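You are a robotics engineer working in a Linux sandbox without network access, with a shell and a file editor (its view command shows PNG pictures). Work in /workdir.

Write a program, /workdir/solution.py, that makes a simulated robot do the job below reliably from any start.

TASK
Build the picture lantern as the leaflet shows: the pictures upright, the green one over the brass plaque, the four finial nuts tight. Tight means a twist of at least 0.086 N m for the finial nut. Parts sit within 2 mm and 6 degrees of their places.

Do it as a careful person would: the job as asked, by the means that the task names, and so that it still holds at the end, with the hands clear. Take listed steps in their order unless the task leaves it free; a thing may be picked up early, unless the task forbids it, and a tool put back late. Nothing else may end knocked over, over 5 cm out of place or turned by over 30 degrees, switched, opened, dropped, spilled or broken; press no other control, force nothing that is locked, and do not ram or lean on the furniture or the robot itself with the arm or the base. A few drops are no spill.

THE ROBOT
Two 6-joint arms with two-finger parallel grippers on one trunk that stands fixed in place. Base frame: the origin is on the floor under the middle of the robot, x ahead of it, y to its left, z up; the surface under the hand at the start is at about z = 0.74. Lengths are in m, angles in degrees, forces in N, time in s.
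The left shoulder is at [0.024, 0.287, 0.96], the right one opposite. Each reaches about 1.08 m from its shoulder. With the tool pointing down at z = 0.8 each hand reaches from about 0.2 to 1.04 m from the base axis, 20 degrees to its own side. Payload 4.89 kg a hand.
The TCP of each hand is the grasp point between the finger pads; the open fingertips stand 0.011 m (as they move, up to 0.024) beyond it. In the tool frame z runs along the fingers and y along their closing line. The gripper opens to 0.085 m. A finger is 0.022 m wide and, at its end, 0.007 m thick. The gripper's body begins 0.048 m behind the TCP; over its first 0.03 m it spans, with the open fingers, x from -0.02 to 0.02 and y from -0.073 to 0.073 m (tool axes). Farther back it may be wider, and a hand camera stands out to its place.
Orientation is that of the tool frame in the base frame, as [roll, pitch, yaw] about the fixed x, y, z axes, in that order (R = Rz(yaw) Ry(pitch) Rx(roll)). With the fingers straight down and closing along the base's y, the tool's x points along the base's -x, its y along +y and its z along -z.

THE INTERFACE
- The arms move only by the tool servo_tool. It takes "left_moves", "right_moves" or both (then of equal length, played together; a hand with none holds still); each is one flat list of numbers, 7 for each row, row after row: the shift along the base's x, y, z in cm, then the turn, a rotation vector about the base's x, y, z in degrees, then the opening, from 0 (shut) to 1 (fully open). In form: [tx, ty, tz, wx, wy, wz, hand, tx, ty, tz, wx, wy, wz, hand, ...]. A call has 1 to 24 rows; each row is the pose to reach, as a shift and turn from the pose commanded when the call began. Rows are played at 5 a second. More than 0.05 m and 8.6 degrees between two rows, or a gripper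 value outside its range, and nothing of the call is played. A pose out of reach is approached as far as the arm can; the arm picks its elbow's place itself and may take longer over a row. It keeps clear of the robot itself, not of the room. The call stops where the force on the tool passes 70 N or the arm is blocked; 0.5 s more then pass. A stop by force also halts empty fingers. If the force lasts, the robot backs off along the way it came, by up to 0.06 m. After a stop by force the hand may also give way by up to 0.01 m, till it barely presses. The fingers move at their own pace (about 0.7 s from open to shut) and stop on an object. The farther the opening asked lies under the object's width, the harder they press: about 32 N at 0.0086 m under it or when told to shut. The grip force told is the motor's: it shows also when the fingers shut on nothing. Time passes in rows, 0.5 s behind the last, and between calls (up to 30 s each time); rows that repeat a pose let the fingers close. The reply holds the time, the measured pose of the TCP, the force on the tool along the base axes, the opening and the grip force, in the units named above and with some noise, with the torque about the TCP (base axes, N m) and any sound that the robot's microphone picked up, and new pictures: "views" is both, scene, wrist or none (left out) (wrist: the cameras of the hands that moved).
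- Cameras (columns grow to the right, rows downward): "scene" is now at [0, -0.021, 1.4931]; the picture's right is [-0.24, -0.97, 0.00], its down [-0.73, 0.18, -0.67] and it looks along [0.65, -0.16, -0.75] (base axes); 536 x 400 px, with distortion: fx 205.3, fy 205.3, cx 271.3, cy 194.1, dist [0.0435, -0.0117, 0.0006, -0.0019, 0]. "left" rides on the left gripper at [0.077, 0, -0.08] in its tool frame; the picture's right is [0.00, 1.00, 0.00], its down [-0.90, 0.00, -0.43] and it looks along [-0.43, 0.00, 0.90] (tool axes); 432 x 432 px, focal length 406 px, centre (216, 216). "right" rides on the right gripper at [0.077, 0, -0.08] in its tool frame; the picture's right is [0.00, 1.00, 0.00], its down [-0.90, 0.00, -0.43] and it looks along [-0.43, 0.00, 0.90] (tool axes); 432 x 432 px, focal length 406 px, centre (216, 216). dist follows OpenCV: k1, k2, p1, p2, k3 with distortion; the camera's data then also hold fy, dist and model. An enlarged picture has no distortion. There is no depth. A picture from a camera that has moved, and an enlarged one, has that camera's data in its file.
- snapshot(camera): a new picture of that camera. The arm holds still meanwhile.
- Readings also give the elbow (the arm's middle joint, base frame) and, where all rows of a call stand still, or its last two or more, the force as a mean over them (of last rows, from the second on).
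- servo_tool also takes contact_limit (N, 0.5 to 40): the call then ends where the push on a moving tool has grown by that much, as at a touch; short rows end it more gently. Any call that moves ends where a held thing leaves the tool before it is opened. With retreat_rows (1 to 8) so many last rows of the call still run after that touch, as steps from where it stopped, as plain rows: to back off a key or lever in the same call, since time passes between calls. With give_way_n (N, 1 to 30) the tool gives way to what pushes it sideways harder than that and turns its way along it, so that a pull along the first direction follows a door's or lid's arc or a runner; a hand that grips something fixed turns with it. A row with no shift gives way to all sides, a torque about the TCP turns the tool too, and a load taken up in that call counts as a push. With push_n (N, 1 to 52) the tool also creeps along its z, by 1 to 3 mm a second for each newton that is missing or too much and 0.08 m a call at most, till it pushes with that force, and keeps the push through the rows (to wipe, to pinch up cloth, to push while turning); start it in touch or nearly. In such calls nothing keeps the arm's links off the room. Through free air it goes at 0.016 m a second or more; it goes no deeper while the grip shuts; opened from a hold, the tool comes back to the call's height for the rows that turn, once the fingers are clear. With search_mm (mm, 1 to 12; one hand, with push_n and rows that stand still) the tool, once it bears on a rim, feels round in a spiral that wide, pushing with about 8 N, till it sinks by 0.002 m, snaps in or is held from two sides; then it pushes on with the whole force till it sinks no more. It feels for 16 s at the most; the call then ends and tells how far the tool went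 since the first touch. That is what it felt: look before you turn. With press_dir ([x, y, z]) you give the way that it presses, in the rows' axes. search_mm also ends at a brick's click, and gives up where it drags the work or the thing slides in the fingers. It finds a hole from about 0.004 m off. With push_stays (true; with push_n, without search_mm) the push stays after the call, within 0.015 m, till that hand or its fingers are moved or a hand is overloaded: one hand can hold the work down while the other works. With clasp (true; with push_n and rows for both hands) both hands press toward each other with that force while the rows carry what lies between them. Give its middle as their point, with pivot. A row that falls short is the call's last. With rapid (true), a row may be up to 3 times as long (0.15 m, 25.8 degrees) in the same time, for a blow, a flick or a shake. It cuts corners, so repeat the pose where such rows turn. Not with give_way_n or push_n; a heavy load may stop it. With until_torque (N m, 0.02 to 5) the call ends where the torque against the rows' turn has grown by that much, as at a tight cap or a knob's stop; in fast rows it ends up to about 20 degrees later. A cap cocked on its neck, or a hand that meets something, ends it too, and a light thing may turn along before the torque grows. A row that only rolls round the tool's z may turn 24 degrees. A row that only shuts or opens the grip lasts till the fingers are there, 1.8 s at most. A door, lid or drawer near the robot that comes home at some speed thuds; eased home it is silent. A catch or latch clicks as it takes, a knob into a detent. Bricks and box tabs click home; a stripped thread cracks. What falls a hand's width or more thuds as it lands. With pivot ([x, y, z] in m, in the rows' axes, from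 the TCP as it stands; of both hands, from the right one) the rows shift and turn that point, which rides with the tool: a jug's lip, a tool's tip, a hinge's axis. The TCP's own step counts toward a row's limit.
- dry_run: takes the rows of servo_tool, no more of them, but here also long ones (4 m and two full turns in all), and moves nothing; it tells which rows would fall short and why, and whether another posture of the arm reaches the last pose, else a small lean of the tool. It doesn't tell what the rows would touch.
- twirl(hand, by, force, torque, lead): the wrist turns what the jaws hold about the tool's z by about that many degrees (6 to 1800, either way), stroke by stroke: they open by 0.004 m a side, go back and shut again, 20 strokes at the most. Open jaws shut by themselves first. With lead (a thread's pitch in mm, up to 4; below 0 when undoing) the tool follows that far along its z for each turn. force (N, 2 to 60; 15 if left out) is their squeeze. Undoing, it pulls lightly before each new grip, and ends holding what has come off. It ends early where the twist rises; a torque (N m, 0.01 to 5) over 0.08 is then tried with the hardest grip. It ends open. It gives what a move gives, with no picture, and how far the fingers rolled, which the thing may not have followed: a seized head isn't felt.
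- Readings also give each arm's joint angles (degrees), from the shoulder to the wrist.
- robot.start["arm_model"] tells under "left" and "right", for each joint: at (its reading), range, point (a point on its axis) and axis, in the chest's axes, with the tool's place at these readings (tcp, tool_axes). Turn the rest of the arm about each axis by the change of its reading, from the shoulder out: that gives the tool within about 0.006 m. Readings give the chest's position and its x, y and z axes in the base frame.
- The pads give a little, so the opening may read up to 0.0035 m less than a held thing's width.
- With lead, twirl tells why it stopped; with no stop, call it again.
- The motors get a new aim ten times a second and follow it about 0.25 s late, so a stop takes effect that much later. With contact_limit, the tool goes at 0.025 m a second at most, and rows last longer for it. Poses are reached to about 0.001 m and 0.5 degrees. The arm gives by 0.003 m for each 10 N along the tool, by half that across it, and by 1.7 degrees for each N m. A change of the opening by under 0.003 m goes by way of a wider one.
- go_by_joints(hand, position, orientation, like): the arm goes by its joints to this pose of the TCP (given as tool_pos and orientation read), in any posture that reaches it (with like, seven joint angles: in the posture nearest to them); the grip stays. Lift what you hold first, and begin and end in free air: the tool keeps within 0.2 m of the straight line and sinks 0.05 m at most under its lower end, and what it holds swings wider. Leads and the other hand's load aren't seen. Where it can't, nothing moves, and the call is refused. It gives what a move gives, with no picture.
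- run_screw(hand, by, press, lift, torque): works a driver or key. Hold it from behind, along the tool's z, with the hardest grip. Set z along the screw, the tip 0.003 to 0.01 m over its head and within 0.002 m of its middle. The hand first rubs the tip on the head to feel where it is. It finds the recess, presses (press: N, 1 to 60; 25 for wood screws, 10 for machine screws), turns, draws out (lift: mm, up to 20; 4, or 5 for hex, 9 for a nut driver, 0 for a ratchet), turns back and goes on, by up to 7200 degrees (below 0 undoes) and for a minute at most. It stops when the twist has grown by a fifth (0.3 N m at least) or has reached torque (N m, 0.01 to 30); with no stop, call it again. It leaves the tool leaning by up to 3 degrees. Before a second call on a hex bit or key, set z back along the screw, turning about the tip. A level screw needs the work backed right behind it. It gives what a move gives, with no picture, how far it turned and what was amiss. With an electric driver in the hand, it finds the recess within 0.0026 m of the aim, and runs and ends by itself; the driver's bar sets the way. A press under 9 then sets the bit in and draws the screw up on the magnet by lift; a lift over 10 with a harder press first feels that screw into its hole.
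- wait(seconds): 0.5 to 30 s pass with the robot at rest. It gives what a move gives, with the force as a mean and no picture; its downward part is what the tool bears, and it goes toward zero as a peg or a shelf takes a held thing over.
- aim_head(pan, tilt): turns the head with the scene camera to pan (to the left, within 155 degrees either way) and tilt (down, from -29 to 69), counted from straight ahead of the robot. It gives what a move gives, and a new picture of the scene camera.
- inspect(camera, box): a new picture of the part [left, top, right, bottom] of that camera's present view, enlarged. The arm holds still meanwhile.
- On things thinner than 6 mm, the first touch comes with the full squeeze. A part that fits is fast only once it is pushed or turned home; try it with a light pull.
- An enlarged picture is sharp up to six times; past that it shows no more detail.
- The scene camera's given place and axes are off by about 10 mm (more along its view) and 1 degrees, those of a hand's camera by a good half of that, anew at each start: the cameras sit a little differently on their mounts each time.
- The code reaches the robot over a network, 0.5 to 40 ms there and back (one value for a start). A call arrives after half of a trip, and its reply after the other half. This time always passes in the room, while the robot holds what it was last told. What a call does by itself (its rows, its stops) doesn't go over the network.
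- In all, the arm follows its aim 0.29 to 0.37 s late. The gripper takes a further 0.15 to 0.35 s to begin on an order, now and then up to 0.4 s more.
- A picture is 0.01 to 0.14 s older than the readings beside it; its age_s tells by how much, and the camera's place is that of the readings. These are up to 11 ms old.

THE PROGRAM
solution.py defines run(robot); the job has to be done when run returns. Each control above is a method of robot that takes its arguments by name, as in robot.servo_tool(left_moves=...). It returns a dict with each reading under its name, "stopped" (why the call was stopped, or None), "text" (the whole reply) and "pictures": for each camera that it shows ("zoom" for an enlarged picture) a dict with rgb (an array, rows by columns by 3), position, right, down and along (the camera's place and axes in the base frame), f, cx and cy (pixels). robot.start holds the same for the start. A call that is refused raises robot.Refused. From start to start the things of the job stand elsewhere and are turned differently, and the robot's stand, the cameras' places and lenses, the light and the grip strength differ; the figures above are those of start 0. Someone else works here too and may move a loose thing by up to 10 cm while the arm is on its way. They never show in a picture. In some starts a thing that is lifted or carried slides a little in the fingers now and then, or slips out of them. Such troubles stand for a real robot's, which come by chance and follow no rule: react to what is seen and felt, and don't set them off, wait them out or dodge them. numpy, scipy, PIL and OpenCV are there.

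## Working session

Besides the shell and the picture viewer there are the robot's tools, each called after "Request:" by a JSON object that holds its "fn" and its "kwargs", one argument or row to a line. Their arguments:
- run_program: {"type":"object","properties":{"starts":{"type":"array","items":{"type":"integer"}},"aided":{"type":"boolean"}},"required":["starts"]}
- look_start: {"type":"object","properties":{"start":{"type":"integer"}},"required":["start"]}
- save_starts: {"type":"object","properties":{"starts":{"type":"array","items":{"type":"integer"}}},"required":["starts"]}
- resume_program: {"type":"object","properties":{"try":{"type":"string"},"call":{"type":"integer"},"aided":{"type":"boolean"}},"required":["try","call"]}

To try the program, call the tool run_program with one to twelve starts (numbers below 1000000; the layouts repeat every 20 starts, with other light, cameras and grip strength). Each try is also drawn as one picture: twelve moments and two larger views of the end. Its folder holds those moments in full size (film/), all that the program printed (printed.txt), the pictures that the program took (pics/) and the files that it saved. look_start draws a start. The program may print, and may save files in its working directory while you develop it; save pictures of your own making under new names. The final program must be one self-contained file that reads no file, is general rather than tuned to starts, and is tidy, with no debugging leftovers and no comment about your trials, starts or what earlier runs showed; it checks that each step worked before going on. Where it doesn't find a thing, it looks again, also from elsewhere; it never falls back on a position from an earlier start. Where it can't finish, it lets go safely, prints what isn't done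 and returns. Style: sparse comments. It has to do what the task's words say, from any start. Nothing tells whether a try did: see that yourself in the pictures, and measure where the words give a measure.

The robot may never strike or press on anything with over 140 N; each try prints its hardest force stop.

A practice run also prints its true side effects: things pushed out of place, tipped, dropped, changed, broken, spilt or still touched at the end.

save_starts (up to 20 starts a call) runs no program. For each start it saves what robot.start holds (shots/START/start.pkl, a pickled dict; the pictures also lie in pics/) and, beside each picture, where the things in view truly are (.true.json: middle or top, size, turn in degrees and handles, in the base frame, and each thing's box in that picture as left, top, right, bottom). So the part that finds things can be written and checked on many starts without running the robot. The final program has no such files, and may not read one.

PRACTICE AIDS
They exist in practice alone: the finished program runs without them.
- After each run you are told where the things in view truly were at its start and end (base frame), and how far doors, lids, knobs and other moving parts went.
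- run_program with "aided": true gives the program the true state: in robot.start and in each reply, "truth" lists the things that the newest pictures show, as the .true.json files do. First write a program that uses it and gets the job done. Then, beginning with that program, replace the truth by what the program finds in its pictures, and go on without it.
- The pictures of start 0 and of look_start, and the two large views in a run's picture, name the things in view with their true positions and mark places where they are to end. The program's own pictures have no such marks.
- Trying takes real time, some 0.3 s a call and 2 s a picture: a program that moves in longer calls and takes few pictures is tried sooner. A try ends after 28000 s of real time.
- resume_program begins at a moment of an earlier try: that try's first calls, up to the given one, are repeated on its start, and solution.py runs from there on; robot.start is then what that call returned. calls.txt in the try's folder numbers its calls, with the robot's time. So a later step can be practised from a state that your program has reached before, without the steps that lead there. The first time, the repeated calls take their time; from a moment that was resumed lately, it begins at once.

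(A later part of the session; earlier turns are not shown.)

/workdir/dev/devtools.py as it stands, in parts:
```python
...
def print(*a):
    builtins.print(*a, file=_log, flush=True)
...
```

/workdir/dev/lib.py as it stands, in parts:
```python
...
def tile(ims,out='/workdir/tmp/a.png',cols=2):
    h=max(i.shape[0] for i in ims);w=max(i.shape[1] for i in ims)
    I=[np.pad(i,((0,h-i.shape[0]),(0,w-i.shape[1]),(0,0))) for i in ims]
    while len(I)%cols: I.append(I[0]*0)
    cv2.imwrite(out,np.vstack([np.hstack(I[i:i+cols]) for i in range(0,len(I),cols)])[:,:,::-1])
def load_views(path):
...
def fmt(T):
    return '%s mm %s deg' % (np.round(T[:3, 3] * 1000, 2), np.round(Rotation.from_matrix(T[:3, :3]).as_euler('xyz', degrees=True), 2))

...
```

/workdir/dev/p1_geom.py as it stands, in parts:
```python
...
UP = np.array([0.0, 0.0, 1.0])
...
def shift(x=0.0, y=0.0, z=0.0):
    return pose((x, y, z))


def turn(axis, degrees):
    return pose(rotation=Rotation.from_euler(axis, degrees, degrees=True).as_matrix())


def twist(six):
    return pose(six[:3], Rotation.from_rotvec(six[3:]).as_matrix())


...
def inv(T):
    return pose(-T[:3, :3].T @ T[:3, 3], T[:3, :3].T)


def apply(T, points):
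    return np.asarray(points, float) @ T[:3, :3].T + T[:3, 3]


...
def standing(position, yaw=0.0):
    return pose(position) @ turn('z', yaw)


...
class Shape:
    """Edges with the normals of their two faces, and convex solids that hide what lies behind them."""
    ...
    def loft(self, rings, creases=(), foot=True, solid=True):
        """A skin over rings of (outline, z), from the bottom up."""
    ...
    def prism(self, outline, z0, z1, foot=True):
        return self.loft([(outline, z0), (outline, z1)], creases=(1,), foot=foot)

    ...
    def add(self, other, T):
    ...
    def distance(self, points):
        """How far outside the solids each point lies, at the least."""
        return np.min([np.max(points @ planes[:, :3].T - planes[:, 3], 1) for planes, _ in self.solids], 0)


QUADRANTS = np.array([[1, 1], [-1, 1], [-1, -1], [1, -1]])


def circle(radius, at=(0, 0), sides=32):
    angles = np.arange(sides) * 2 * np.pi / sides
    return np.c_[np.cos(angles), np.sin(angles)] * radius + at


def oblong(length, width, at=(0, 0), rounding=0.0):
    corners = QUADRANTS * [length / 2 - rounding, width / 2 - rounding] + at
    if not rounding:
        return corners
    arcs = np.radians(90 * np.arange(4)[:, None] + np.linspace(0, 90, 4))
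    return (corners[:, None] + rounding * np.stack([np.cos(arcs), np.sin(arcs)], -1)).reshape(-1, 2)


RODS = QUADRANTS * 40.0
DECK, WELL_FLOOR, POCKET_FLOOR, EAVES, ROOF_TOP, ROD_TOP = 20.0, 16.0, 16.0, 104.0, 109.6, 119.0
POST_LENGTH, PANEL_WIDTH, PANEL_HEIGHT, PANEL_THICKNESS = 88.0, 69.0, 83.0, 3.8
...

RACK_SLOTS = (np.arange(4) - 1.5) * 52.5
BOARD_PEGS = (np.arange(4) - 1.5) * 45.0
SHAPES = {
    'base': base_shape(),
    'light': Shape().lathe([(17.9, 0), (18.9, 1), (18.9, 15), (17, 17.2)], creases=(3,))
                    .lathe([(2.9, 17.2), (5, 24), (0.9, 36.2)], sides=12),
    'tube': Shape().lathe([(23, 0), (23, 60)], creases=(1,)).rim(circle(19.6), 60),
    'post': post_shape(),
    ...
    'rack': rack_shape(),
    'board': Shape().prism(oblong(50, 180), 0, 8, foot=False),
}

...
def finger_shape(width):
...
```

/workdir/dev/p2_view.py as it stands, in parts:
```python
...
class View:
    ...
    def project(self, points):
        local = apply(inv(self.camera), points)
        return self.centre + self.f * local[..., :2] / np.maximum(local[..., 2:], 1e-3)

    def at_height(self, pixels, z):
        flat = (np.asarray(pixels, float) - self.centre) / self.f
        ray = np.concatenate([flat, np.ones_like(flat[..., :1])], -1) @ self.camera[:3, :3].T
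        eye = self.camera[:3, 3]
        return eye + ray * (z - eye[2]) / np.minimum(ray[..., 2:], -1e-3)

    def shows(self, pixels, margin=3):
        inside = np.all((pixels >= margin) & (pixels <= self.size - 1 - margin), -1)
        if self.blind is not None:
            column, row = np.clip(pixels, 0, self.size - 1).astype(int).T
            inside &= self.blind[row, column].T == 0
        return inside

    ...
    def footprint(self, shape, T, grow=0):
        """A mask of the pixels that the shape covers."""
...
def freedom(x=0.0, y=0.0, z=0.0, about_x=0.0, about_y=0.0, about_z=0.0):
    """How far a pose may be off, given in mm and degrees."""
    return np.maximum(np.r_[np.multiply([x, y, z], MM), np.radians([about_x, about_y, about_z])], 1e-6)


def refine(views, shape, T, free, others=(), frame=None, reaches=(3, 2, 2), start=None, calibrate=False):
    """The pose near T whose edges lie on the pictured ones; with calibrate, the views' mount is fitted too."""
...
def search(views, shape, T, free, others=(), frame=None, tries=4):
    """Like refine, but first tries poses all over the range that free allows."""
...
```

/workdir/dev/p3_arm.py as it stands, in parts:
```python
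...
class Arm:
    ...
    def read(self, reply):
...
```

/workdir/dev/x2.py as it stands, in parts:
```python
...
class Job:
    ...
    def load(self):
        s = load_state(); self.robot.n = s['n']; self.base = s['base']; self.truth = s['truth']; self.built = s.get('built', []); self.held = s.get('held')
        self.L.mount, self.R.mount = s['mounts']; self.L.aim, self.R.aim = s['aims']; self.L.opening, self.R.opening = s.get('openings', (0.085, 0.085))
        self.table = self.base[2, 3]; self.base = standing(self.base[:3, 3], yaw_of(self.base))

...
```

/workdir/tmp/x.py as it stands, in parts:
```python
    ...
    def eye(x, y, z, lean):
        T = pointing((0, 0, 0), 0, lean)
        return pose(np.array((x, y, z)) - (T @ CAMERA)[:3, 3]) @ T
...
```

View /workdir/tmp/a.png

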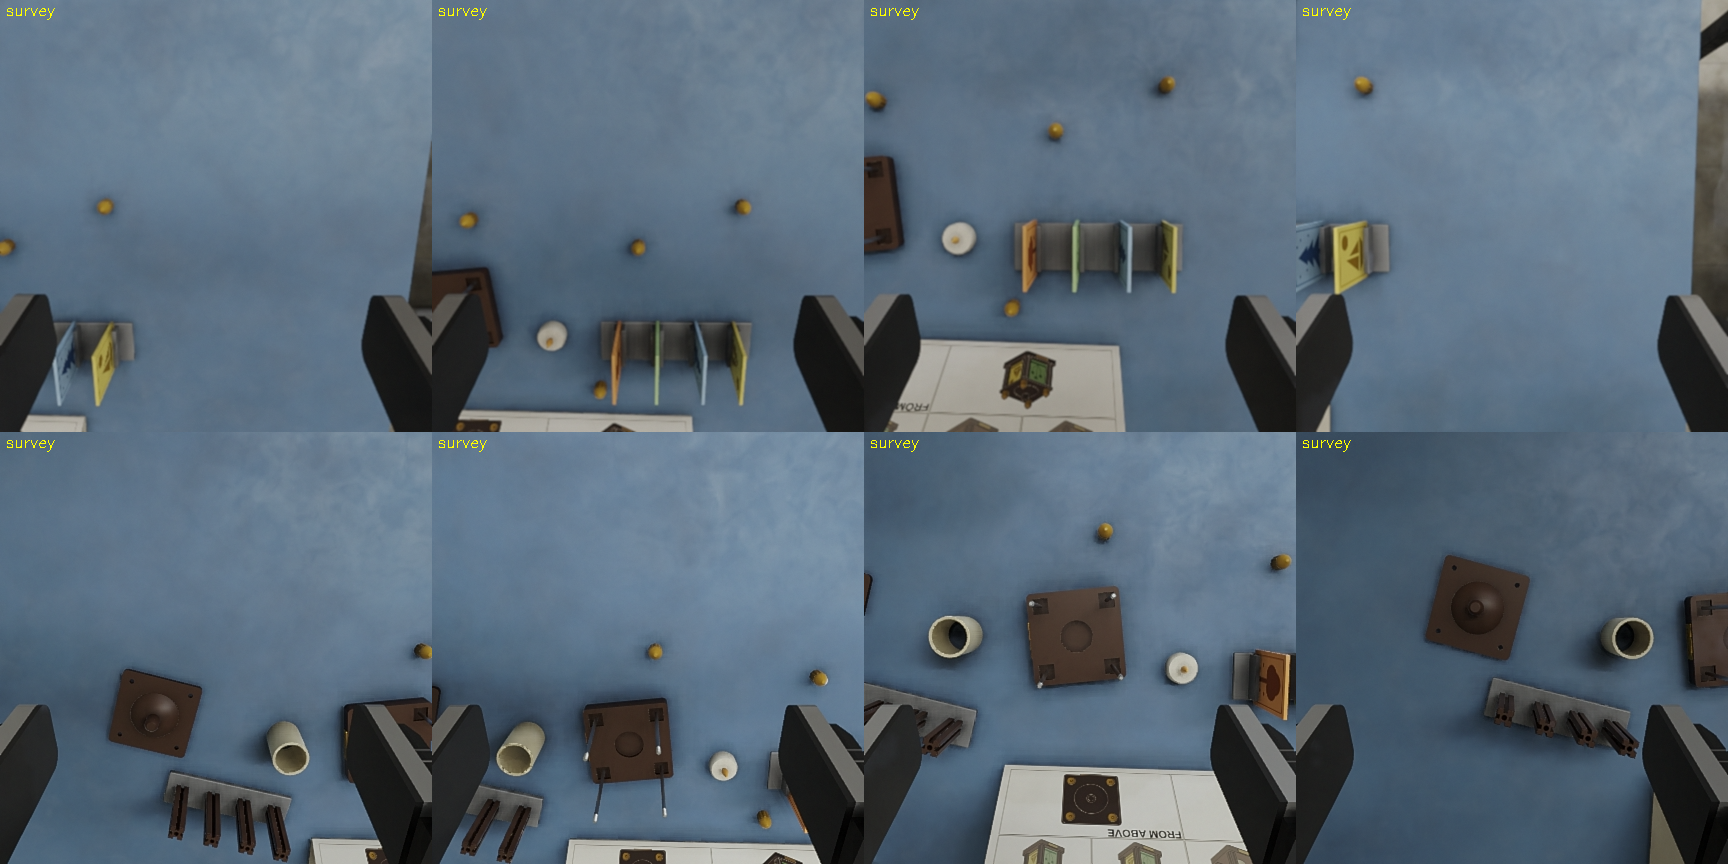

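```bash
cd /workdir && ls runs/014_start9 runs/015_start9 runs/016_start9; cat runs/016_start9/log.txt | cut -c1-400; tail -5 runs/014_start9/log.txt; grep saved runs/014_start9/log.txt; ls tmp
```

```text
runs/014_start9:
calls.txt
film
film.png
log.txt
pics
printed.txt
solution.py
state_autumn.pkl
state_hover10.pkl
state_hover2.pkl
state_hover3.pkl
state_hover4.pkl
state_hover5.pkl
state_hover6.pkl
state_hover7.pkl
state_hover8.pkl
state_hover9.pkl
state_post0.pkl
state_post1.pkl
state_post2.pkl
state_post3.pkl
state_roof.pkl
state_spring.pkl
state_summer.pkl
state_winter.pkl
views.pkl

runs/015_start9:
calls.txt
film
film.png
log.txt
pics
printed.txt
solution.py
views.pkl

runs/016_start9:
calls.txt
film
film.png
log.txt
pics
printed.txt
solution.py
state_nut0.pkl
state_nut1.pkl
state_nuthover0.pkl
state_nuthover1.pkl
views.pkl
!! travel right True (np.float64(0.011938155979315695), np.float64(0.2646892931085414))
pick nut [ 0.25 -0.59  0.12] mm [ 0.  0. -0.] deg 0.68 156
   settle [np.float64(0.05)] miss [-0.0541  0.0071  0.054 ] angle 0.28
   at grasp [-0.55  0.09  0.25] mm [0.  0.1 0.2] deg
   width 0.0 force [0.01 0.11 0.02] 35.1
   lifted: width 0.0 force [-0.3 -0.4 -0.5]
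   base by own [ 0.27 -0.13 -0.12] mm [ 0.   -0.02  0.14] deg 0.74 104
   base by other [ 0.67  0.27 -0.13] mm [ 0.01 -0.02 -0.1 ] deg 0.47 148
   held change [ 2.42 -0.05  0.4 ] mm [-0.03 -0.39  0.02] deg 0.38 10  own only [0. 0. 0.] mm [0. 0. 0.] deg 0.0
== saved nuthover0 at call 310 time 539.8
   settle [np.float64(0.52), np.float64(0.46), np.float64(0.52), np.float64(0.68), np.float64(0.57), np.float64(0.73), np.float64(0.7), np.float64(0.72), np.float64(0.64), np.float64(0.56), np.float64(0.58), np.float64(0.67)] miss [-0.6045 -0.2864 -0.0388] angle 0.22
   [324] servo_tool: stopped in row 3 (left hand): touch
   lower to 135.8: False at [498.9     -3.3    148.8653] force [-0.1 -0.1  0.5] off [ -0.3    0.29 -13.05] mm [ 0.02  0.13 -0.18] deg 1.1
   touch [ 0.41  0.28 13.04] mm [-0.02  0.13  0.18] deg [-0.1 -0.1  0.5] [ 0.   -0.02  0.03] w 0.0 t 557.2
   [325] twirl: fingers rolled: 0.0 | strokes: 0 | stopped: the jaws are shut, and hold nothing
   twirl [ 0.51  0.28 13.04] mm [-0.02  0.13  0.18] deg [0.   0.05 0.26] [ 0.02 -0.01  0.02] w 0.0 t 559.3
time_s: 559.3
left_tool_pos: [0.499, -0.0033, 0.8888]
left_orientation: [180.0, -0.6, -179.7]
left_force: [-0.3, -0.4, -0.2]
left_mean force: [0.0, 0.05, 0.26]
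left_ft_torque: [0.02, -0.01, 0.02]
left_grip_width: 0.0
left_finger_force: 35.0
left_joint angles: [31.1, 23.7, 0.0, 100.1, 123.2, 89.7, 31.4]
left_elbow: [0.2009, 0.3252, 1.3478]
right_tool_pos: [0.4195, -0.227, 1.0872]
right_orientation: [-179.8, 29.8, -117.9]
right_force: [-0.6, -0.8, 0.3]
right_mean force: [0.06, -0.03, -0.04]
right_ft_torque: [0.03, -0.03, -0.01]
right_grip_width: 0.0854
right_finger_force: 0.1
right_joint angles: [-9.2, -28.3, 0.0, 126.4, 108.7, 62.0, -68.6]
right_elbow: [-0.1354, -0.3845, 1.3339]
chest position: [-0.0, 0.0, 0.9599]
chest axes: [[1.0, 0.0, 0.0], [0.0, 1.0, 0.0], [0.0, 0.0, 1.0]]
head pan, tilt: [3.5, 50.5]
fingers rolled: 0.0
strokes: 0
stopped: the jaws are shut, and hold nothing dict_keys(['stopped', 'text', 'time_s', 'left_tool_pos', 'left_orientation', 'left_force', 'left_mean force', 'left_ft_torque', 'left_grip_width', 'left_finger_force', 'left_joint angles', 'left_elbow', 'right_tool_pos', 'right_orientation', 'right_force', 'right_mean force', 'right_ft_torque', 'right_grip_width', 'right_finger_force', 'right_joint angl
   [327] twirl: fingers rolled: 0.0 | strokes: 0 | stopped: the jaws are shut, and hold nothing
   twirl [ 0.51  0.28 13.04] mm [-0.02  0.13  0.18] deg [-0.03  0.09  0.15] [0.01 0.02 0.03] w 0.0 t 561.5
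   [329] twirl: fingers rolled: 0.0 | strokes: 0 | stopped: the jaws are shut, and hold nothing
   twirl [ 0.51  0.28 13.04] mm [-0.02  0.13  0.18] deg [-0.04  0.1   0.1 ] [ 0.04 -0.01 -0.03] w 0.0 t 563.6
   [331] twirl: fingers rolled: 0.0 | strokes: 0 | stopped: the jaws are shut, and hold nothing
   twirl [ 0.51  0.28 13.04] mm [-0.02  0.13  0.18] deg [-0.21 -0.22  0.11] [0.01 0.   0.03] w 0.0 t 565.8
   [333] twirl: fingers rolled: 0.0 | strokes: 0 | stopped: the jaws are shut, and hold nothing
   twirl [ 0.51  0.28 13.04] mm [-0.02  0.13  0.18] deg [-0.17  0.17  0.06] [-0.02  0.03  0.  ] w 0.0 t 568.0
== saved nut0 at call 337 time 571.9
pick nut [ 0.34 -0.45  0.07] mm [ 0.  0. -0.] deg 0.66 155
   settle [np.float64(0.07)] miss [-0.0555  0.049  -0.0968] angle 0.33
   at grasp [ 0.34 -0.05  0.3 ] mm [-0.1  0.1 -0.3] deg
   width 0.0174 force [-0.12 -0.04  0.18] 42.8
   lifted: width 0.0174 force [-0.2 -0.1 -0.5]
   base by own [1.57 4.66 0.09] mm [-0.   -0.    0.45] deg 0.17 19
   base by other [ 0.39  0.46 -0.11] mm [ 0.01 -0.02 -0.23] deg 0.6 129
   held change [ 0.39 -0.21 -0.78] mm [-0.    0.4  -0.04] deg 0.65 56  own only [-0.23 -0.03  0.18] mm [ 0.32 -0.17  0.01] deg 0.79
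== saved nuthover1 at call 346 time 588.1
   settle [np.float64(0.66), np.float64(0.67), np.float64(0.79), np.float64(0.89), np.float64(0.79), np.float64(0.72), np.float64(0.83), np.float64(0.75), np.float64(0.77), np.float64(0.7), np.float64(0.72), np.float64(0.72)] miss [-0.3373 -0.6385 -1.5033] angle 0.21
   [360] servo_tool: stopped in row 3 (left hand): touch
   lower to 137.2: False at [578.6    -25.8    151.6653] force [-0.5 -0.4  1.4] off [ -0.72   0.66 -14.5 ] mm [-0.   -0.   -0.18] deg 1.1
   touch [ 0.6   0.63 14.5 ] mm [ 0.   -0.    0.18] deg [-0.5 -0.4  1.4] [0.01 0.   0.03] w 0.0174 t 605.5
   [361] twirl: fingers rolled: 1080.0 | strokes: 7
   twirl [-1.21  1.22 15.  ] mm [  0.29   0.1  179.58] deg [0.01 0.06 0.02] [-0.01  0.02  0.02] w 0.0264 t 669.1
   [362] twirl: fingers rolled: 900.0 | strokes: 6
   twirl [-1.78 -0.17 14.9 ] mm [  0.29  -0.   179.38] deg [ 0.11 -0.03  0.17] [ 0.01 -0.01  0.  ] w 0.0264 t 730.5
   [363] twirl: fingers rolled: 900.0 | strokes: 6
   twirl [-1.63 -0.58 15.61] mm [ -0.51  -0.3  179.08] deg [-0.03 -0.03  0.34] [ 0.02  0.   -0.02] w 0.0264 t 792.0
   [364] twirl: fingers rolled: 900.0 | strokes: 6
   twirl [-1.36  0.46 15.71] mm [ -0.61  -0.4  178.88] deg [-0.15  0.13  0.59] [ 0.01  0.   -0.01] w 0.0264 t 853.1
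   [365] twirl: fingers rolled: 900.0 | strokes: 6
   twirl [-0.    1.29 16.81] mm [ -0.71  -0.1  178.78] deg [ 0.17 -0.08  0.41] [0.07 0.04 0.05] w 0.0264 t 914.0
== saved nut1 at call 368 time 917.9
   lower to 142.8: False at [551.9     20.6    149.9653] force [-1.  -0.5  2.2] off [-0.29  0.29 -7.18] mm [-0.13 -0.04  0.14] deg 2.8
   ended [ 0.52 -0.26  2.18] mm [-0.03 -0.13 -0.14] deg [-0.09 -0.2   0.14]
   released [ 0.52 -0.26  2.18] mm [-0.03 -0.13 -0.14] deg [-0.18 -0.12 -0.11]
   placed [0.83 0.08 2.06] mm [ 0.17 -1.68  0.04] deg 0.76 774
== saved roof at call 300 time 525.0
== saved hover2 at call 103 time 186.6
== saved post0 at call 118 time 212.8
== saved hover3 at call 127 time 226.8
== saved post1 at call 139 time 249.6
== saved hover4 at call 148 time 264.4
== saved post2 at call 162 time 289.6
== saved hover5 at call 171 time 303.7
== saved post3 at call 187 time 331.2
== saved hover6 at call 199 time 353.1
== saved winter at call 211 time 375.6
== saved hover7 at call 220 time 389.8
== saved autumn at call 232 time 411.6
== saved hover8 at call 241 time 426.6
== saved summer at call 260 time 456.6
== saved hover9 at call 270 time 472.7
== saved spring at call 281 time 493.5
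== saved hover10 at call 291 time 511.2
== saved roof at call 300 time 525.0
a.png
b.png
c1.py
c2.py
layouts.py
layouts.txt
m.py
m9_left_cc.pkl
m9_left_tc.pkl
m9_left_tt.pkl
m9_right_cc.pkl
m9_right_tc.pkl
m9_right_tt.pkl
mount_left2.pkl
mount_right.pkl
mount_right2.pkl
s.py
sheet0.png
sheet1.png
v.py
x.py
```

```bash
cd /workdir && cat > tmp/s.py <<'E'
exec(open('/workdir/dev/lib.py').read())
V=[]
for s in range(101,110):
    W=load_views('runs/017_start%d/views.pkl'%s)
    V+= [W[2],W[6]] if s%3 else [W[1],W[5]]
ims=[cv2.resize(v.rgb.astype(np.uint8),(300,300),interpolation=cv2.INTER_AREA) for v in V]
tile(ims,cols=6)
E
python3 tmp/s.py
```

```text
(no output)
```

View /workdir/tmp/a.png

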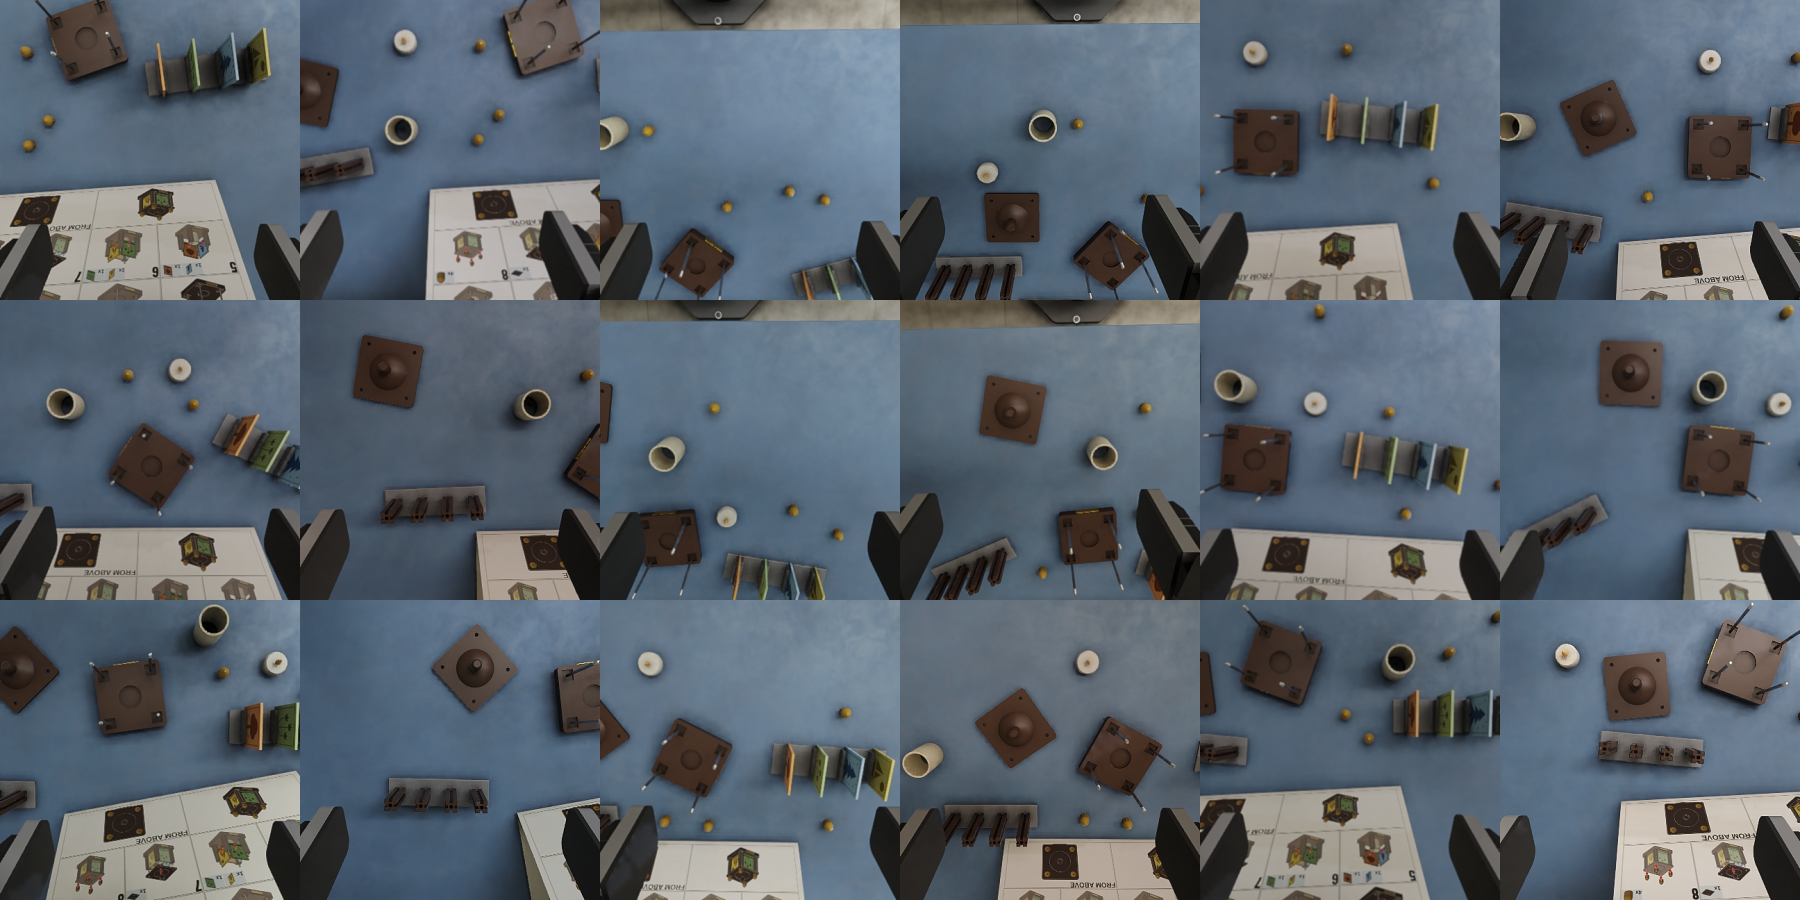

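```bash
cd /workdir && cat > tmp/c3.py <<'E'
exec(open('/workdir/dev/lib.py').read())
N={'lantern base':'base','battery tea light':'light','diffuser tube':'tube','corner post':'post','lantern roof':'roof','finial nut':'nut','peg board':'board','panel rack':'rack'}
def true_pose(t):
    T = standing((t['centre'][0], t['centre'][1], t['foot_top_z'][0]), t['yaw'])
    if t['name'] in('peg board','panel rack'): T=T@turn('z',90)
    return T @ shift(y=0.001) if t['name'] == 'lantern base' else T
import collections
S=collections.defaultdict(list)
for s in range(100,110):
    W=load_views('runs/017_start%d/views.pkl'%s)
    for v in W:
        fing=v.footprint(finger_shape(85),v.tool,8)
        v.blind=fing
        ok=fing==0
        rgb=v.smooth
        table=np.median(rgb[ok & (rgb[...,2]>1.15*rgb[...,0])],0)
        S['tablergb'].append(table[None])
        used=fing.copy()
        for t in v.d['truth']:
            k=N.get(t['name'],'panel'); T=true_pose(t)
            used|=v.footprint(SHAPES[k],T,14)
            if not v.shows(v.project(apply(T,SHAPES[k].corners))).all(): continue
            f=search([v],SHAPES[k],T,freedom(10,10,0,0,0,2),tries=2)
            if f.score<0.45: continue
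            m=v.footprint(SHAPES[k],f.T,-1)
            if k in('rack','board'):
                for u in v.d['truth']:
                    if u is not t: m&=1-v.footprint(SHAPES[N.get(u['name'],'panel')],f.T@inv(T)@true_pose(u),3)
            px=rgb[(m>0)&ok]
            if len(px): S[t['name']].append(px[np.random.randint(0,len(px),200)]/table); S['score '+k].append(np.array([[f.score]]))
        px=rgb[(used==0)]; S['rest'].append(px[np.random.randint(0,len(px),1000)]/table)
pickle.dump(dict(S),open('tmp/colours.pkl','wb'))
for k,v in S.items():
    v=np.vstack(v)
    if k.startswith('score') or k=='tablergb': print(k,len(v),np.percentile(v,[0,10,50,90,100],axis=0).T); continue
    L=np.log(v+0.04); F=np.c_[L[:,0]-L[:,2],L[:,1]-(L[:,0]+L[:,2])/2,L[:,1]]
    print(k,len(v)); print(np.percentile(F,[2,10,50,90,98],axis=0).T)
E
time python3 tmp/c3.py
```

```text
tablergb 80 [[ 66.463  78.06   89.414 105.99  115.502]
 [ 83.865  96.707 106.735 126.261 136.79 ]
 [101.234 110.048 125.289 146.738 158.827]]
summer panel 5000
[[ 0.302  0.591  0.964  1.156  1.409]
 [-0.003  0.096  0.237  0.309  0.369]
 [-1.366 -0.966  0.084  0.413  0.51 ]]
score panel 98 [[0.527 0.585 0.725 0.846 0.939]]
finial nut 26000
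[[ 0.466  0.809  1.36   1.609  1.685]
 [-0.001  0.061  0.254  0.379  0.404]
 [-0.939 -0.618 -0.14   0.152  0.254]]
score nut 130 [[0.475 0.636 0.776 0.901 0.987]]
rest 80000
[[-0.076 -0.045  0.013  0.268  0.555]
 [-0.022 -0.012  0.     0.011  0.021]
 [-0.438 -0.11   0.054  0.226  0.527]]
battery tea light 7200
[[ 0.386  0.409  0.455  0.556  1.048]
 [-0.012 -0.006  0.006  0.019  0.108]
 [-0.23   0.166  0.464  0.619  0.695]]
score light 36 [[0.493 0.544 0.632 0.712 0.74 ]]
spring panel 4800
[[ 0.298  0.43   0.524  0.73   0.841]
 [ 0.006  0.114  0.218  0.29   0.347]
 [-1.113 -0.759  0.065  0.417  0.484]]
autumn panel 4600
[[ 0.428  0.764  1.109  1.45   1.828]
 [-0.113 -0.042  0.062  0.127  0.158]
 [-1.232 -0.96  -0.185  0.253  0.359]]
winter panel 5200
[[-0.449 -0.105  0.04   0.187  0.287]
 [-0.026 -0.003  0.018  0.078  0.099]
 [-1.309 -0.933 -0.19   0.395  0.484]]
diffuser tube 6800
[[ 0.059  0.254  0.556  0.791  0.864]
 [-0.015  0.014  0.044  0.093  0.111]
 [-2.022 -1.313 -0.211  0.398  0.55 ]]
score tube 34 [[0.687 0.757 0.857 0.923 0.947]]
corner post 14800
[[ 0.274  0.458  0.669  0.862  1.042]
 [-0.191 -0.125 -0.085 -0.056 -0.038]
 [-2.44  -1.816 -1.09  -0.694 -0.535]]
score post 74 [[0.599 0.674 0.742 0.848 0.913]]
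lantern roof 4600
[[ 0.5    0.656  0.816  0.89   0.938]
 [-0.101 -0.088 -0.069 -0.051 -0.04 ]
 [-1.334 -1.102 -0.767 -0.302 -0.051]]
score roof 23 [[0.537 0.599 0.727 0.816 0.885]]
lantern base 3200
[[ 0.158  0.571  0.793  0.88   0.91 ]
 [-0.097 -0.085 -0.067 -0.048 -0.017]
 [-1.384 -1.055 -0.796 -0.519 -0.374]]
score base 16 [[0.534 0.643 0.775 0.84  0.856]]
panel rack 400
[[ 0.129  0.31   0.358  0.395  0.407]
 [-0.024 -0.02  -0.011 -0.     0.008]
 [-0.721 -0.565 -0.302 -0.067  0.016]]
score rack 2 [[0.525 0.541 0.606 0.671 0.687]]
real	0m23.226s
user	0m38.460s
sys	0m0.500s
```

```bash
cd /workdir && cat > tmp/s.py <<'E'
import pickle,numpy as np,cv2
S=pickle.load(open('tmp/colours.pkl','rb'))
col={'summer panel':(255,255,0),'finial nut':(255,0,255),'rest':(90,90,255),'battery tea light':(255,255,255),'spring panel':(0,255,0),'autumn panel':(255,128,0),'winter panel':(0,255,255),'diffuser tube':(200,200,140),'corner post':(255,0,0),'lantern roof':(160,80,60),'lantern base':(160,80,60),'panel rack':(128,128,128)}
im=np.zeros((600,1600,3),np.uint8)
P=[]
for k,c in col.items():
    v=np.vstack(S[k]); v=v[np.random.randint(0,len(v),2500)]
    L=np.log(v+0.04); F=np.c_[L[:,0]-L[:,2],L[:,1]-(L[:,0]+L[:,2])/2,L[:,1]]
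    P+=[(f,c) for f in F]
import random; random.shuffle(P)
for f,c in P:
    cv2.circle(im,(int((f[0]+0.5)*320),int(400-f[1]*900)),1,c,-1)
    cv2.circle(im,(800+int((f[0]+0.5)*320),int(150-f[2]*180)),1,c,-1)
for x in (0,0.5,1,1.5):
    for o in (0,800): cv2.line(im,(o+int((x+.5)*320),0),(o+int((x+.5)*320),600),(60,60,60)); cv2.putText(im,str(x),(o+int((x+.5)*320),590),0,.5,(255,255,255))
for y in (-.1,0,.1,.2,.3): cv2.line(im,(0,int(400-y*900)),(800,int(400-y*900)),(60,60,60)); cv2.putText(im,str(y),(0,int(400-y*900)),0,.5,(255,255,255))
for y in (-2,-1.5,-1,-.5,0,.5): cv2.line(im,(800,int(150-y*180)),(1600,int(150-y*180)),(60,60,60)); cv2.putText(im,str(y),(800,int(150-y*180)),0,.5,(255,255,255))
cv2.imwrite('tmp/a.png',im[...,::-1])
E
python3 tmp/s.py
```

```text
(no output)
```

View /workdir/tmp/a.png

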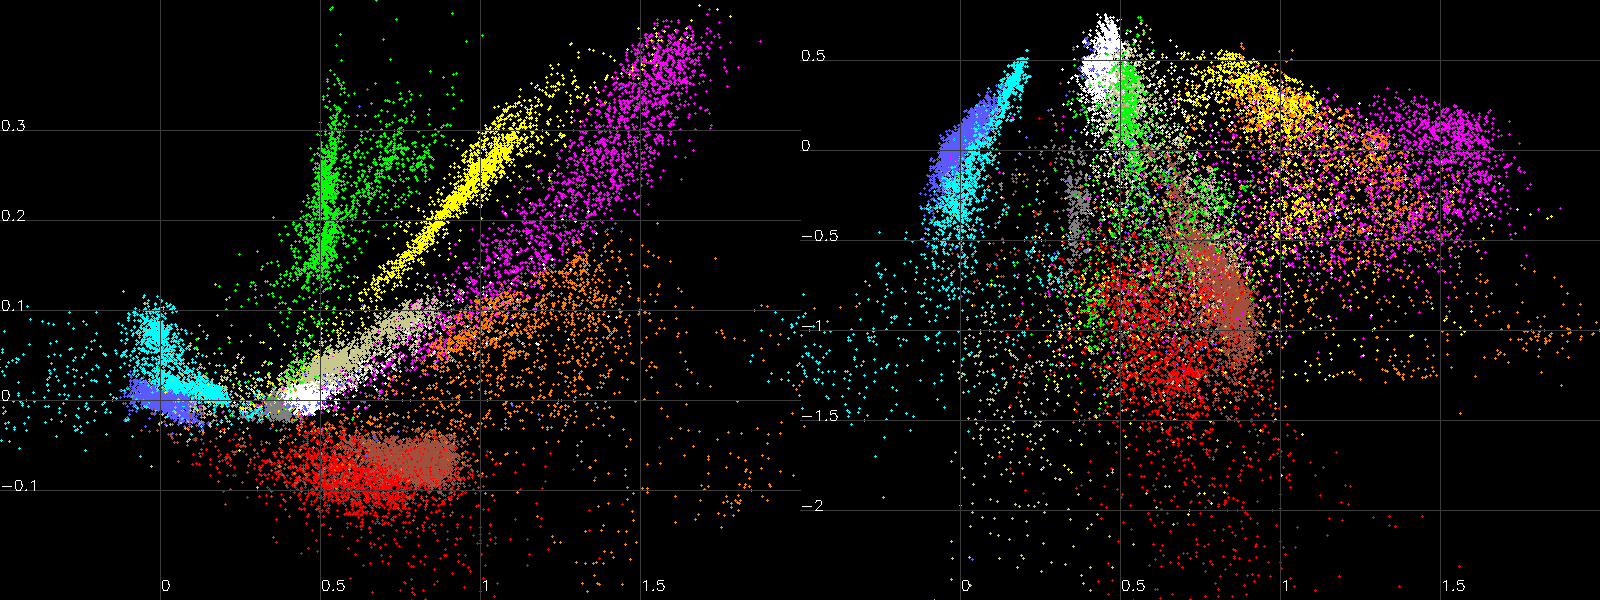

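```bash
cd /workdir && python3 - <<'E'
import re
s=open('dev/p1_geom.py').read()
s=s.replace('''        return np.min([np.max(points @ planes[:, :3].T - planes[:, 3], 1) for planes, _ in self.solids], 0)
''','''        return np.min([np.max(points @ planes[:, :3].T - planes[:, 3], 1) for planes, _ in self.solids], 0)

    @cached_property
    def filling(self):
        """Points scattered through the solids."""
        corners = self.corners
        points = np.random.default_rng(0).uniform(corners.min(0), corners.max(0), (3000, 3))
        return points[self.distance(points) < 0]

    @cached_property
    def frame(self):
        """Points along the solids' edges and across their faces."""
        points = []
        for _, corners in self.solids:
            low, high = corners.reshape(2, -1, 3)
            for up in np.linspace(0, 1, int(np.linalg.norm(high - low, axis=1).max() / 0.008) + 2):
                loop = low + up * (high - low)
                for a, b in zip(loop, np.roll(loop, -1, 0)):
                    points.append(np.linspace(a, b, int(np.linalg.norm(b - a) / 0.008) + 1, endpoint=False))
        return np.vstack(points)
''')
s=s.replace('''RACK_SLOTS = (np.arange(4) - 1.5) * 52.5
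BOARD_PEGS = (np.arange(4) - 1.5) * 45.0
''','''RACK_SLOTS = (np.arange(4) - 1.5) * 52.5
BOARD_PEGS = (np.arange(4) - 1.5) * 45.0
RACK_FLOOR, BOARD_TOP = 5.0, 8.0
''')
s=s.replace('''    'board': Shape().prism(oblong(50, 180), 0, 8, foot=False),
''','''    'board': Shape().prism(oblong(50, 180), 0, BOARD_TOP, foot=False),
    'leaflet': Shape().loft([(oblong(140, 400), 0), (oblong(2, 400), 257)], creases=(1,)),
''')
open('dev/p1_geom.py','w').write(s)
E
cat > dev/p2b_find.py <<'E'
E
rm dev/p2b_find.py
git init -q . 2>/dev/null; mv dev/p3_arm.py dev/p4_arm.py; mv dev/p4_calib.py dev/p5_calib.py; rm -rf .git
cat > dev/p3_find.py <<'E'


# ---------------------------------------------------------------- finding things by colour and outline

def colours(view):
    """Masks of the things' colours, judged against the blue of the table."""
    bluish = view.smooth[view.smooth[..., 2] > 1.12 * view.smooth[..., 0] + 2]
    table = np.median(bluish, 0) if len(bluish) > 2000 else np.array([90.0, 107.0, 125.0])
    red, green, blue = np.log(view.smooth / table + 0.04).transpose(2, 0, 1)
    warm, lush = red - blue - 0.38, green - (red + blue) / 2
    return {
        'brown': (warm > 0) & (lush < -0.03) & (green < 0),
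        'white': (np.abs(warm - 0.06) < 0.16) & (np.abs(lush) < 0.04) & (green > -0.15),
        'grey': (np.abs(warm + 0.03) < 0.13) & (np.abs(lush) < 0.035) & (green < 0.25),
        'cream': (warm > 0.07) & (warm < 0.6) & (lush > 0.012) & (lush < 0.14) & (lush < 0.02 + 0.3 * warm),
        'brass': (warm > 0.42) & (lush > 0.13 * warm) & (lush < 0.45 * warm),
        'yellow': (warm > 0.2) & (lush > 0.33 * warm) & (lush < 0.56 * warm),
        'green': (warm > -0.15) & (lush > 0.07) & (lush > 0.56 * warm),
        'orange': (warm > 0.4) & (lush < 0.19 * warm) & ((lush > -0.03) | (warm > 0.65)),
        'blue': (warm < -0.13) & ((lush + 0.13 * warm > -0.027) | (warm < -0.54)),
    }


class Survey:
    """Views of the table in which things are found one by one; what is found is then left out of them."""

    def __init__(self, views, table):
        self.views, self.table = views, table
        self.colours = [colours(view) for view in views]
        self.open = [1 - view.footprint(finger_shape(view.opening), view.tool, 6) for view in views]
        self.found = []

    def take(self, shape, T):
        self.found.append((shape, T))
        for view, mask in zip(self.views, self.open):
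            mask &= 1 - view.footprint(shape, T, 2)

    def votes(self, points, colour):
        """In how many views each point has that colour, and in how many it is seen."""
        hits, seen = np.zeros((2,) + points.shape[:-1])
        for view, masks, mask in zip(self.views, self.colours, self.open):
            column, row = np.moveaxis(np.clip(view.project(points) + 1.5, 0, view.size + 1).astype(np.int32), -1, 0)
            verdict = np.pad(mask * (1 + masks[colour]), 1)[row, column]
            hits, seen = hits + (verdict == 2), seen + (verdict > 0)
        return hits, seen

    def guesses(self, shape, rest, colour, count):
        """Poses on the table at which the shape, resting so, is filled with the colour and not ringed by it."""
        random = np.random.default_rng(0)
        inner = apply(rest, shape.filling[:60]) + self.table * UP
        around = circle(1, sides=30)
        outline = apply(rest, shape.corners)[:, :2]
        ring = outline[np.argmax(around @ outline.T, 1)] + 0.012 * around
        points = np.vstack([inner, np.c_[ring, np.full(len(ring), inner[:, 2].mean())]])
        radius = np.linalg.norm(outline, axis=1).max()

        def placed(xs, local):
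            flat = (local[..., 0] + 1j * local[..., 1]) * np.exp(1j * xs[..., 2]) + xs[..., 0] + 1j * xs[..., 1]
            return np.stack([flat.real, flat.imag, local[..., 2] + 0 * flat.real], -1)

        def merit(xs):
            hits, seen = self.votes(placed(xs[:, None], points), colour)
            share = [hits[:, part].sum(1) / (seen[:, part].sum(1) + 10) for part in (slice(len(inner)), slice(len(inner), None))]
            return share[0] - 0.5 * share[1]

        seeds = []
        for view, masks, mask in zip(self.views, self.colours, self.open):
            patches, labels = cv2.connectedComponents(cv2.morphologyEx(mask * masks[colour], cv2.MORPH_OPEN, np.ones((2, 2))))
            pixels = np.argwhere(labels)
            weights = np.bincount(labels.ravel())[labels[labels > 0]] ** -0.5
            if len(pixels):
                pixels = random.choice(pixels[:, ::-1], min(500, 2 * len(pixels)), p=weights / weights.sum())
                local = random.choice(inner, len(pixels))
                xs = np.c_[np.zeros((len(pixels), 2)), random.uniform(-np.pi, np.pi, len(pixels))]
                xs[:, :2] = (view.at_height(pixels, local[:, 2:]) - placed(xs, local))[:, :2]
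                seeds.append(xs)
        if not seeds:
            return []
        xs = np.vstack(seeds)
        for scatter in (0.3, 0.2, 0.1, 0.05, 0.03, 0):
            merits, best = merit(xs), []
            while merits.max() > 0.15 and len(best) < (3 * count + 10 if scatter else count):
                best.append(xs[np.argmax(merits)])
                merits[np.linalg.norm(xs[:, :2] - best[-1][:2], axis=1) < (0.3 * radius if scatter > 0.1 else 0.014)] = 0
            if not best:
                return []
            xs = np.vstack([best, np.repeat(best, 30, 0) + random.normal(size=(30 * len(best), 3)) * scatter * np.array([radius, radius, 2])])
        return [standing((x, y, self.table), np.degrees(yaw)) @ rest for x, y, yaw in best]

    def showing(self, shape, T, count=3):
        """The views that show most of the shape."""
        shares = []
        for view, mask in zip(self.views, self.open):
            view.blind = 1 - mask
            shares.append(view.shows(view.project(apply(T, shape.filling[:200]))).mean())
            view.blind = 1 - view.footprint(finger_shape(view.opening), view.tool, 6) == 0
        return [self.views[k] for k in np.argsort(shares)[::-1][:count] if shares[k] > 0.6 * max(shares) > 0]
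E
cat > tmp/f0.py <<'E'
exec(open('/workdir/dev/lib.py').read())
N={'lantern base':'base','battery tea light':'light','diffuser tube':'tube','corner post':'post','lantern roof':'roof','finial nut':'nut','peg board':'board','panel rack':'rack'}
def true_pose(t):
    T = standing((t['centre'][0], t['centre'][1], t['foot_top_z'][0]), t['yaw'])
    if t['name'] in('peg board','panel rack'): T=T@turn('z',90)
    return T @ shift(y=0.001) if t['name'] == 'lantern base' else T
M={}
for s in range(100,110):
    W=load_views('runs/017_start%d/views.pkl'%s)
    things={}
    for v in W:
        for t in v.d['truth']+v.d['all']: things[(t['name'],round(t['centre'][0],2),round(t['centre'][1],2))]=t
    uniq=[]
    for t in things.values():
        if not any(u['name']==t['name'] and np.linalg.norm(np.subtract(u['centre'],t['centre']))<0.01 for u in uniq): uniq.append(t)
    world=Shape()
    for t in uniq:
        if t['name'] in N and N[t['name']] not in('rack','board'): world.add(SHAPES[N[t['name']]],true_pose(t))
    ms=[]
    for V in (W[:4],W[4:]):
        for v in V: v.blind=v.footprint(finger_shape(85),v.tool,6)
        rows=[];sights=[]
        for v in V:
            for t in uniq:
                k=N.get(t['name']); 
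                if k not in('base','roof','nut','tube','light'): continue
                T=true_pose(t)
                if not v.shows(v.project(apply(T,SHAPES[k].corners))).all(): continue
                f=search([v],SHAPES[k],T,freedom(14,14,0,0,0,2),tries=2)
                if f.score>0.55: sights.append((v,apply(T,[0,0,0.01]),v.project(apply(f.T,[0,0,0.01]))))
        def miss(x):
            for v in V: v.mount=twist(x)
            return np.r_[np.ravel([v.project(p)-q for v,p,q in sights]),x[:3]/0.005,x[3:]/0.01]
        x=least_squares(miss,np.zeros(6),loss='soft_l1',x_scale=0.01).x; r=miss(x)
        f=refine(V,world,np.eye(4),freedom(),reaches=(3,2,2,2),calibrate=True)
        print(s,len(uniq),len(sights),np.std(r[:-6]).round(2),round(f.score,2),fmt(V[0].mount)); ms.append(V[0].mount)
    M[s]=(ms,uniq)
pickle.dump(M,open('tmp/survey_mounts.pkl','wb'))
E
time python3 tmp/f0.py
```

```text
100 16 12 0.37 0.73 [-1.33  2.85  3.35] mm [-0.04  0.48 -0.18] deg
100 16 13 0.32 0.75 [ 3.43  8.18 -2.12] mm [0.26 0.25 0.04] deg
101 16 6 0.32 0.83 [-1.72 -4.98 -2.5 ] mm [ 0.77 -0.44  0.4 ] deg
101 16 17 0.31 0.7 [ 3.35 -3.42 -4.82] mm [-0.2   0.16 -0.18] deg
102 16 12 0.54 0.82 [-1.86 -4.55 -1.39] mm [ 0.33 -0.05  0.31] deg
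102 16 11 0.27 0.77 [ 2.23  4.04 -4.14] mm [0.15 0.04 0.43] deg
103 17 12 0.44 0.71 [-1.75 -0.65 -0.06] mm [-0.35 -0.23  0.13] deg
103 17 11 0.34 0.75 [ -5.46  -8.99 -13.37] mm [0.17 0.45 0.66] deg
104 16 15 0.4 0.76 [-7.28  2.64  0.61] mm [ 0.52  0.22 -0.59] deg
104 16 8 0.28 0.78 [-0.74 -0.01  2.53] mm [ 0.43 -0.32  0.11] deg
105 16 14 0.41 0.81 [-2.07  1.39 10.18] mm [ 0.04 -0.25  0.07] deg
105 16 9 0.42 0.73 [ 6.32  6.84 -6.3 ] mm [ 0.55 -0.42  0.97] deg
106 16 15 0.35 0.68 [ 1.82 -4.48  9.66] mm [-0.03 -0.19 -0.45] deg
106 16 9 0.34 0.73 [-0.99 -7.41  6.22] mm [-0.15 -0.17  0.  ] deg
107 17 19 0.26 0.78 [-3.76 -4.89  5.11] mm [-0.22 -0.36 -0.07] deg
107 17 2 0.45 0.81 [-1.68 -0.31  5.58] mm [-0.2  -0.22 -0.27] deg
108 18 15 0.35 0.79 [-7.94  2.34  4.21] mm [ 0.65  0.2  -0.06] deg
108 18 10 0.27 0.78 [-0.65 -0.55  3.57] mm [ 0.05 -0.03  0.22] deg
109 16 16 0.43 0.75 [-0.36 -1.23 -1.88] mm [ 0.23  0.1  -0.38] deg
109 16 7 0.5 0.75 [2.9  1.65 8.68] mm [ 0.67 -0.14 -0.07] deg
real	0m20.502s
user	0m33.928s
sys	0m0.407s
```

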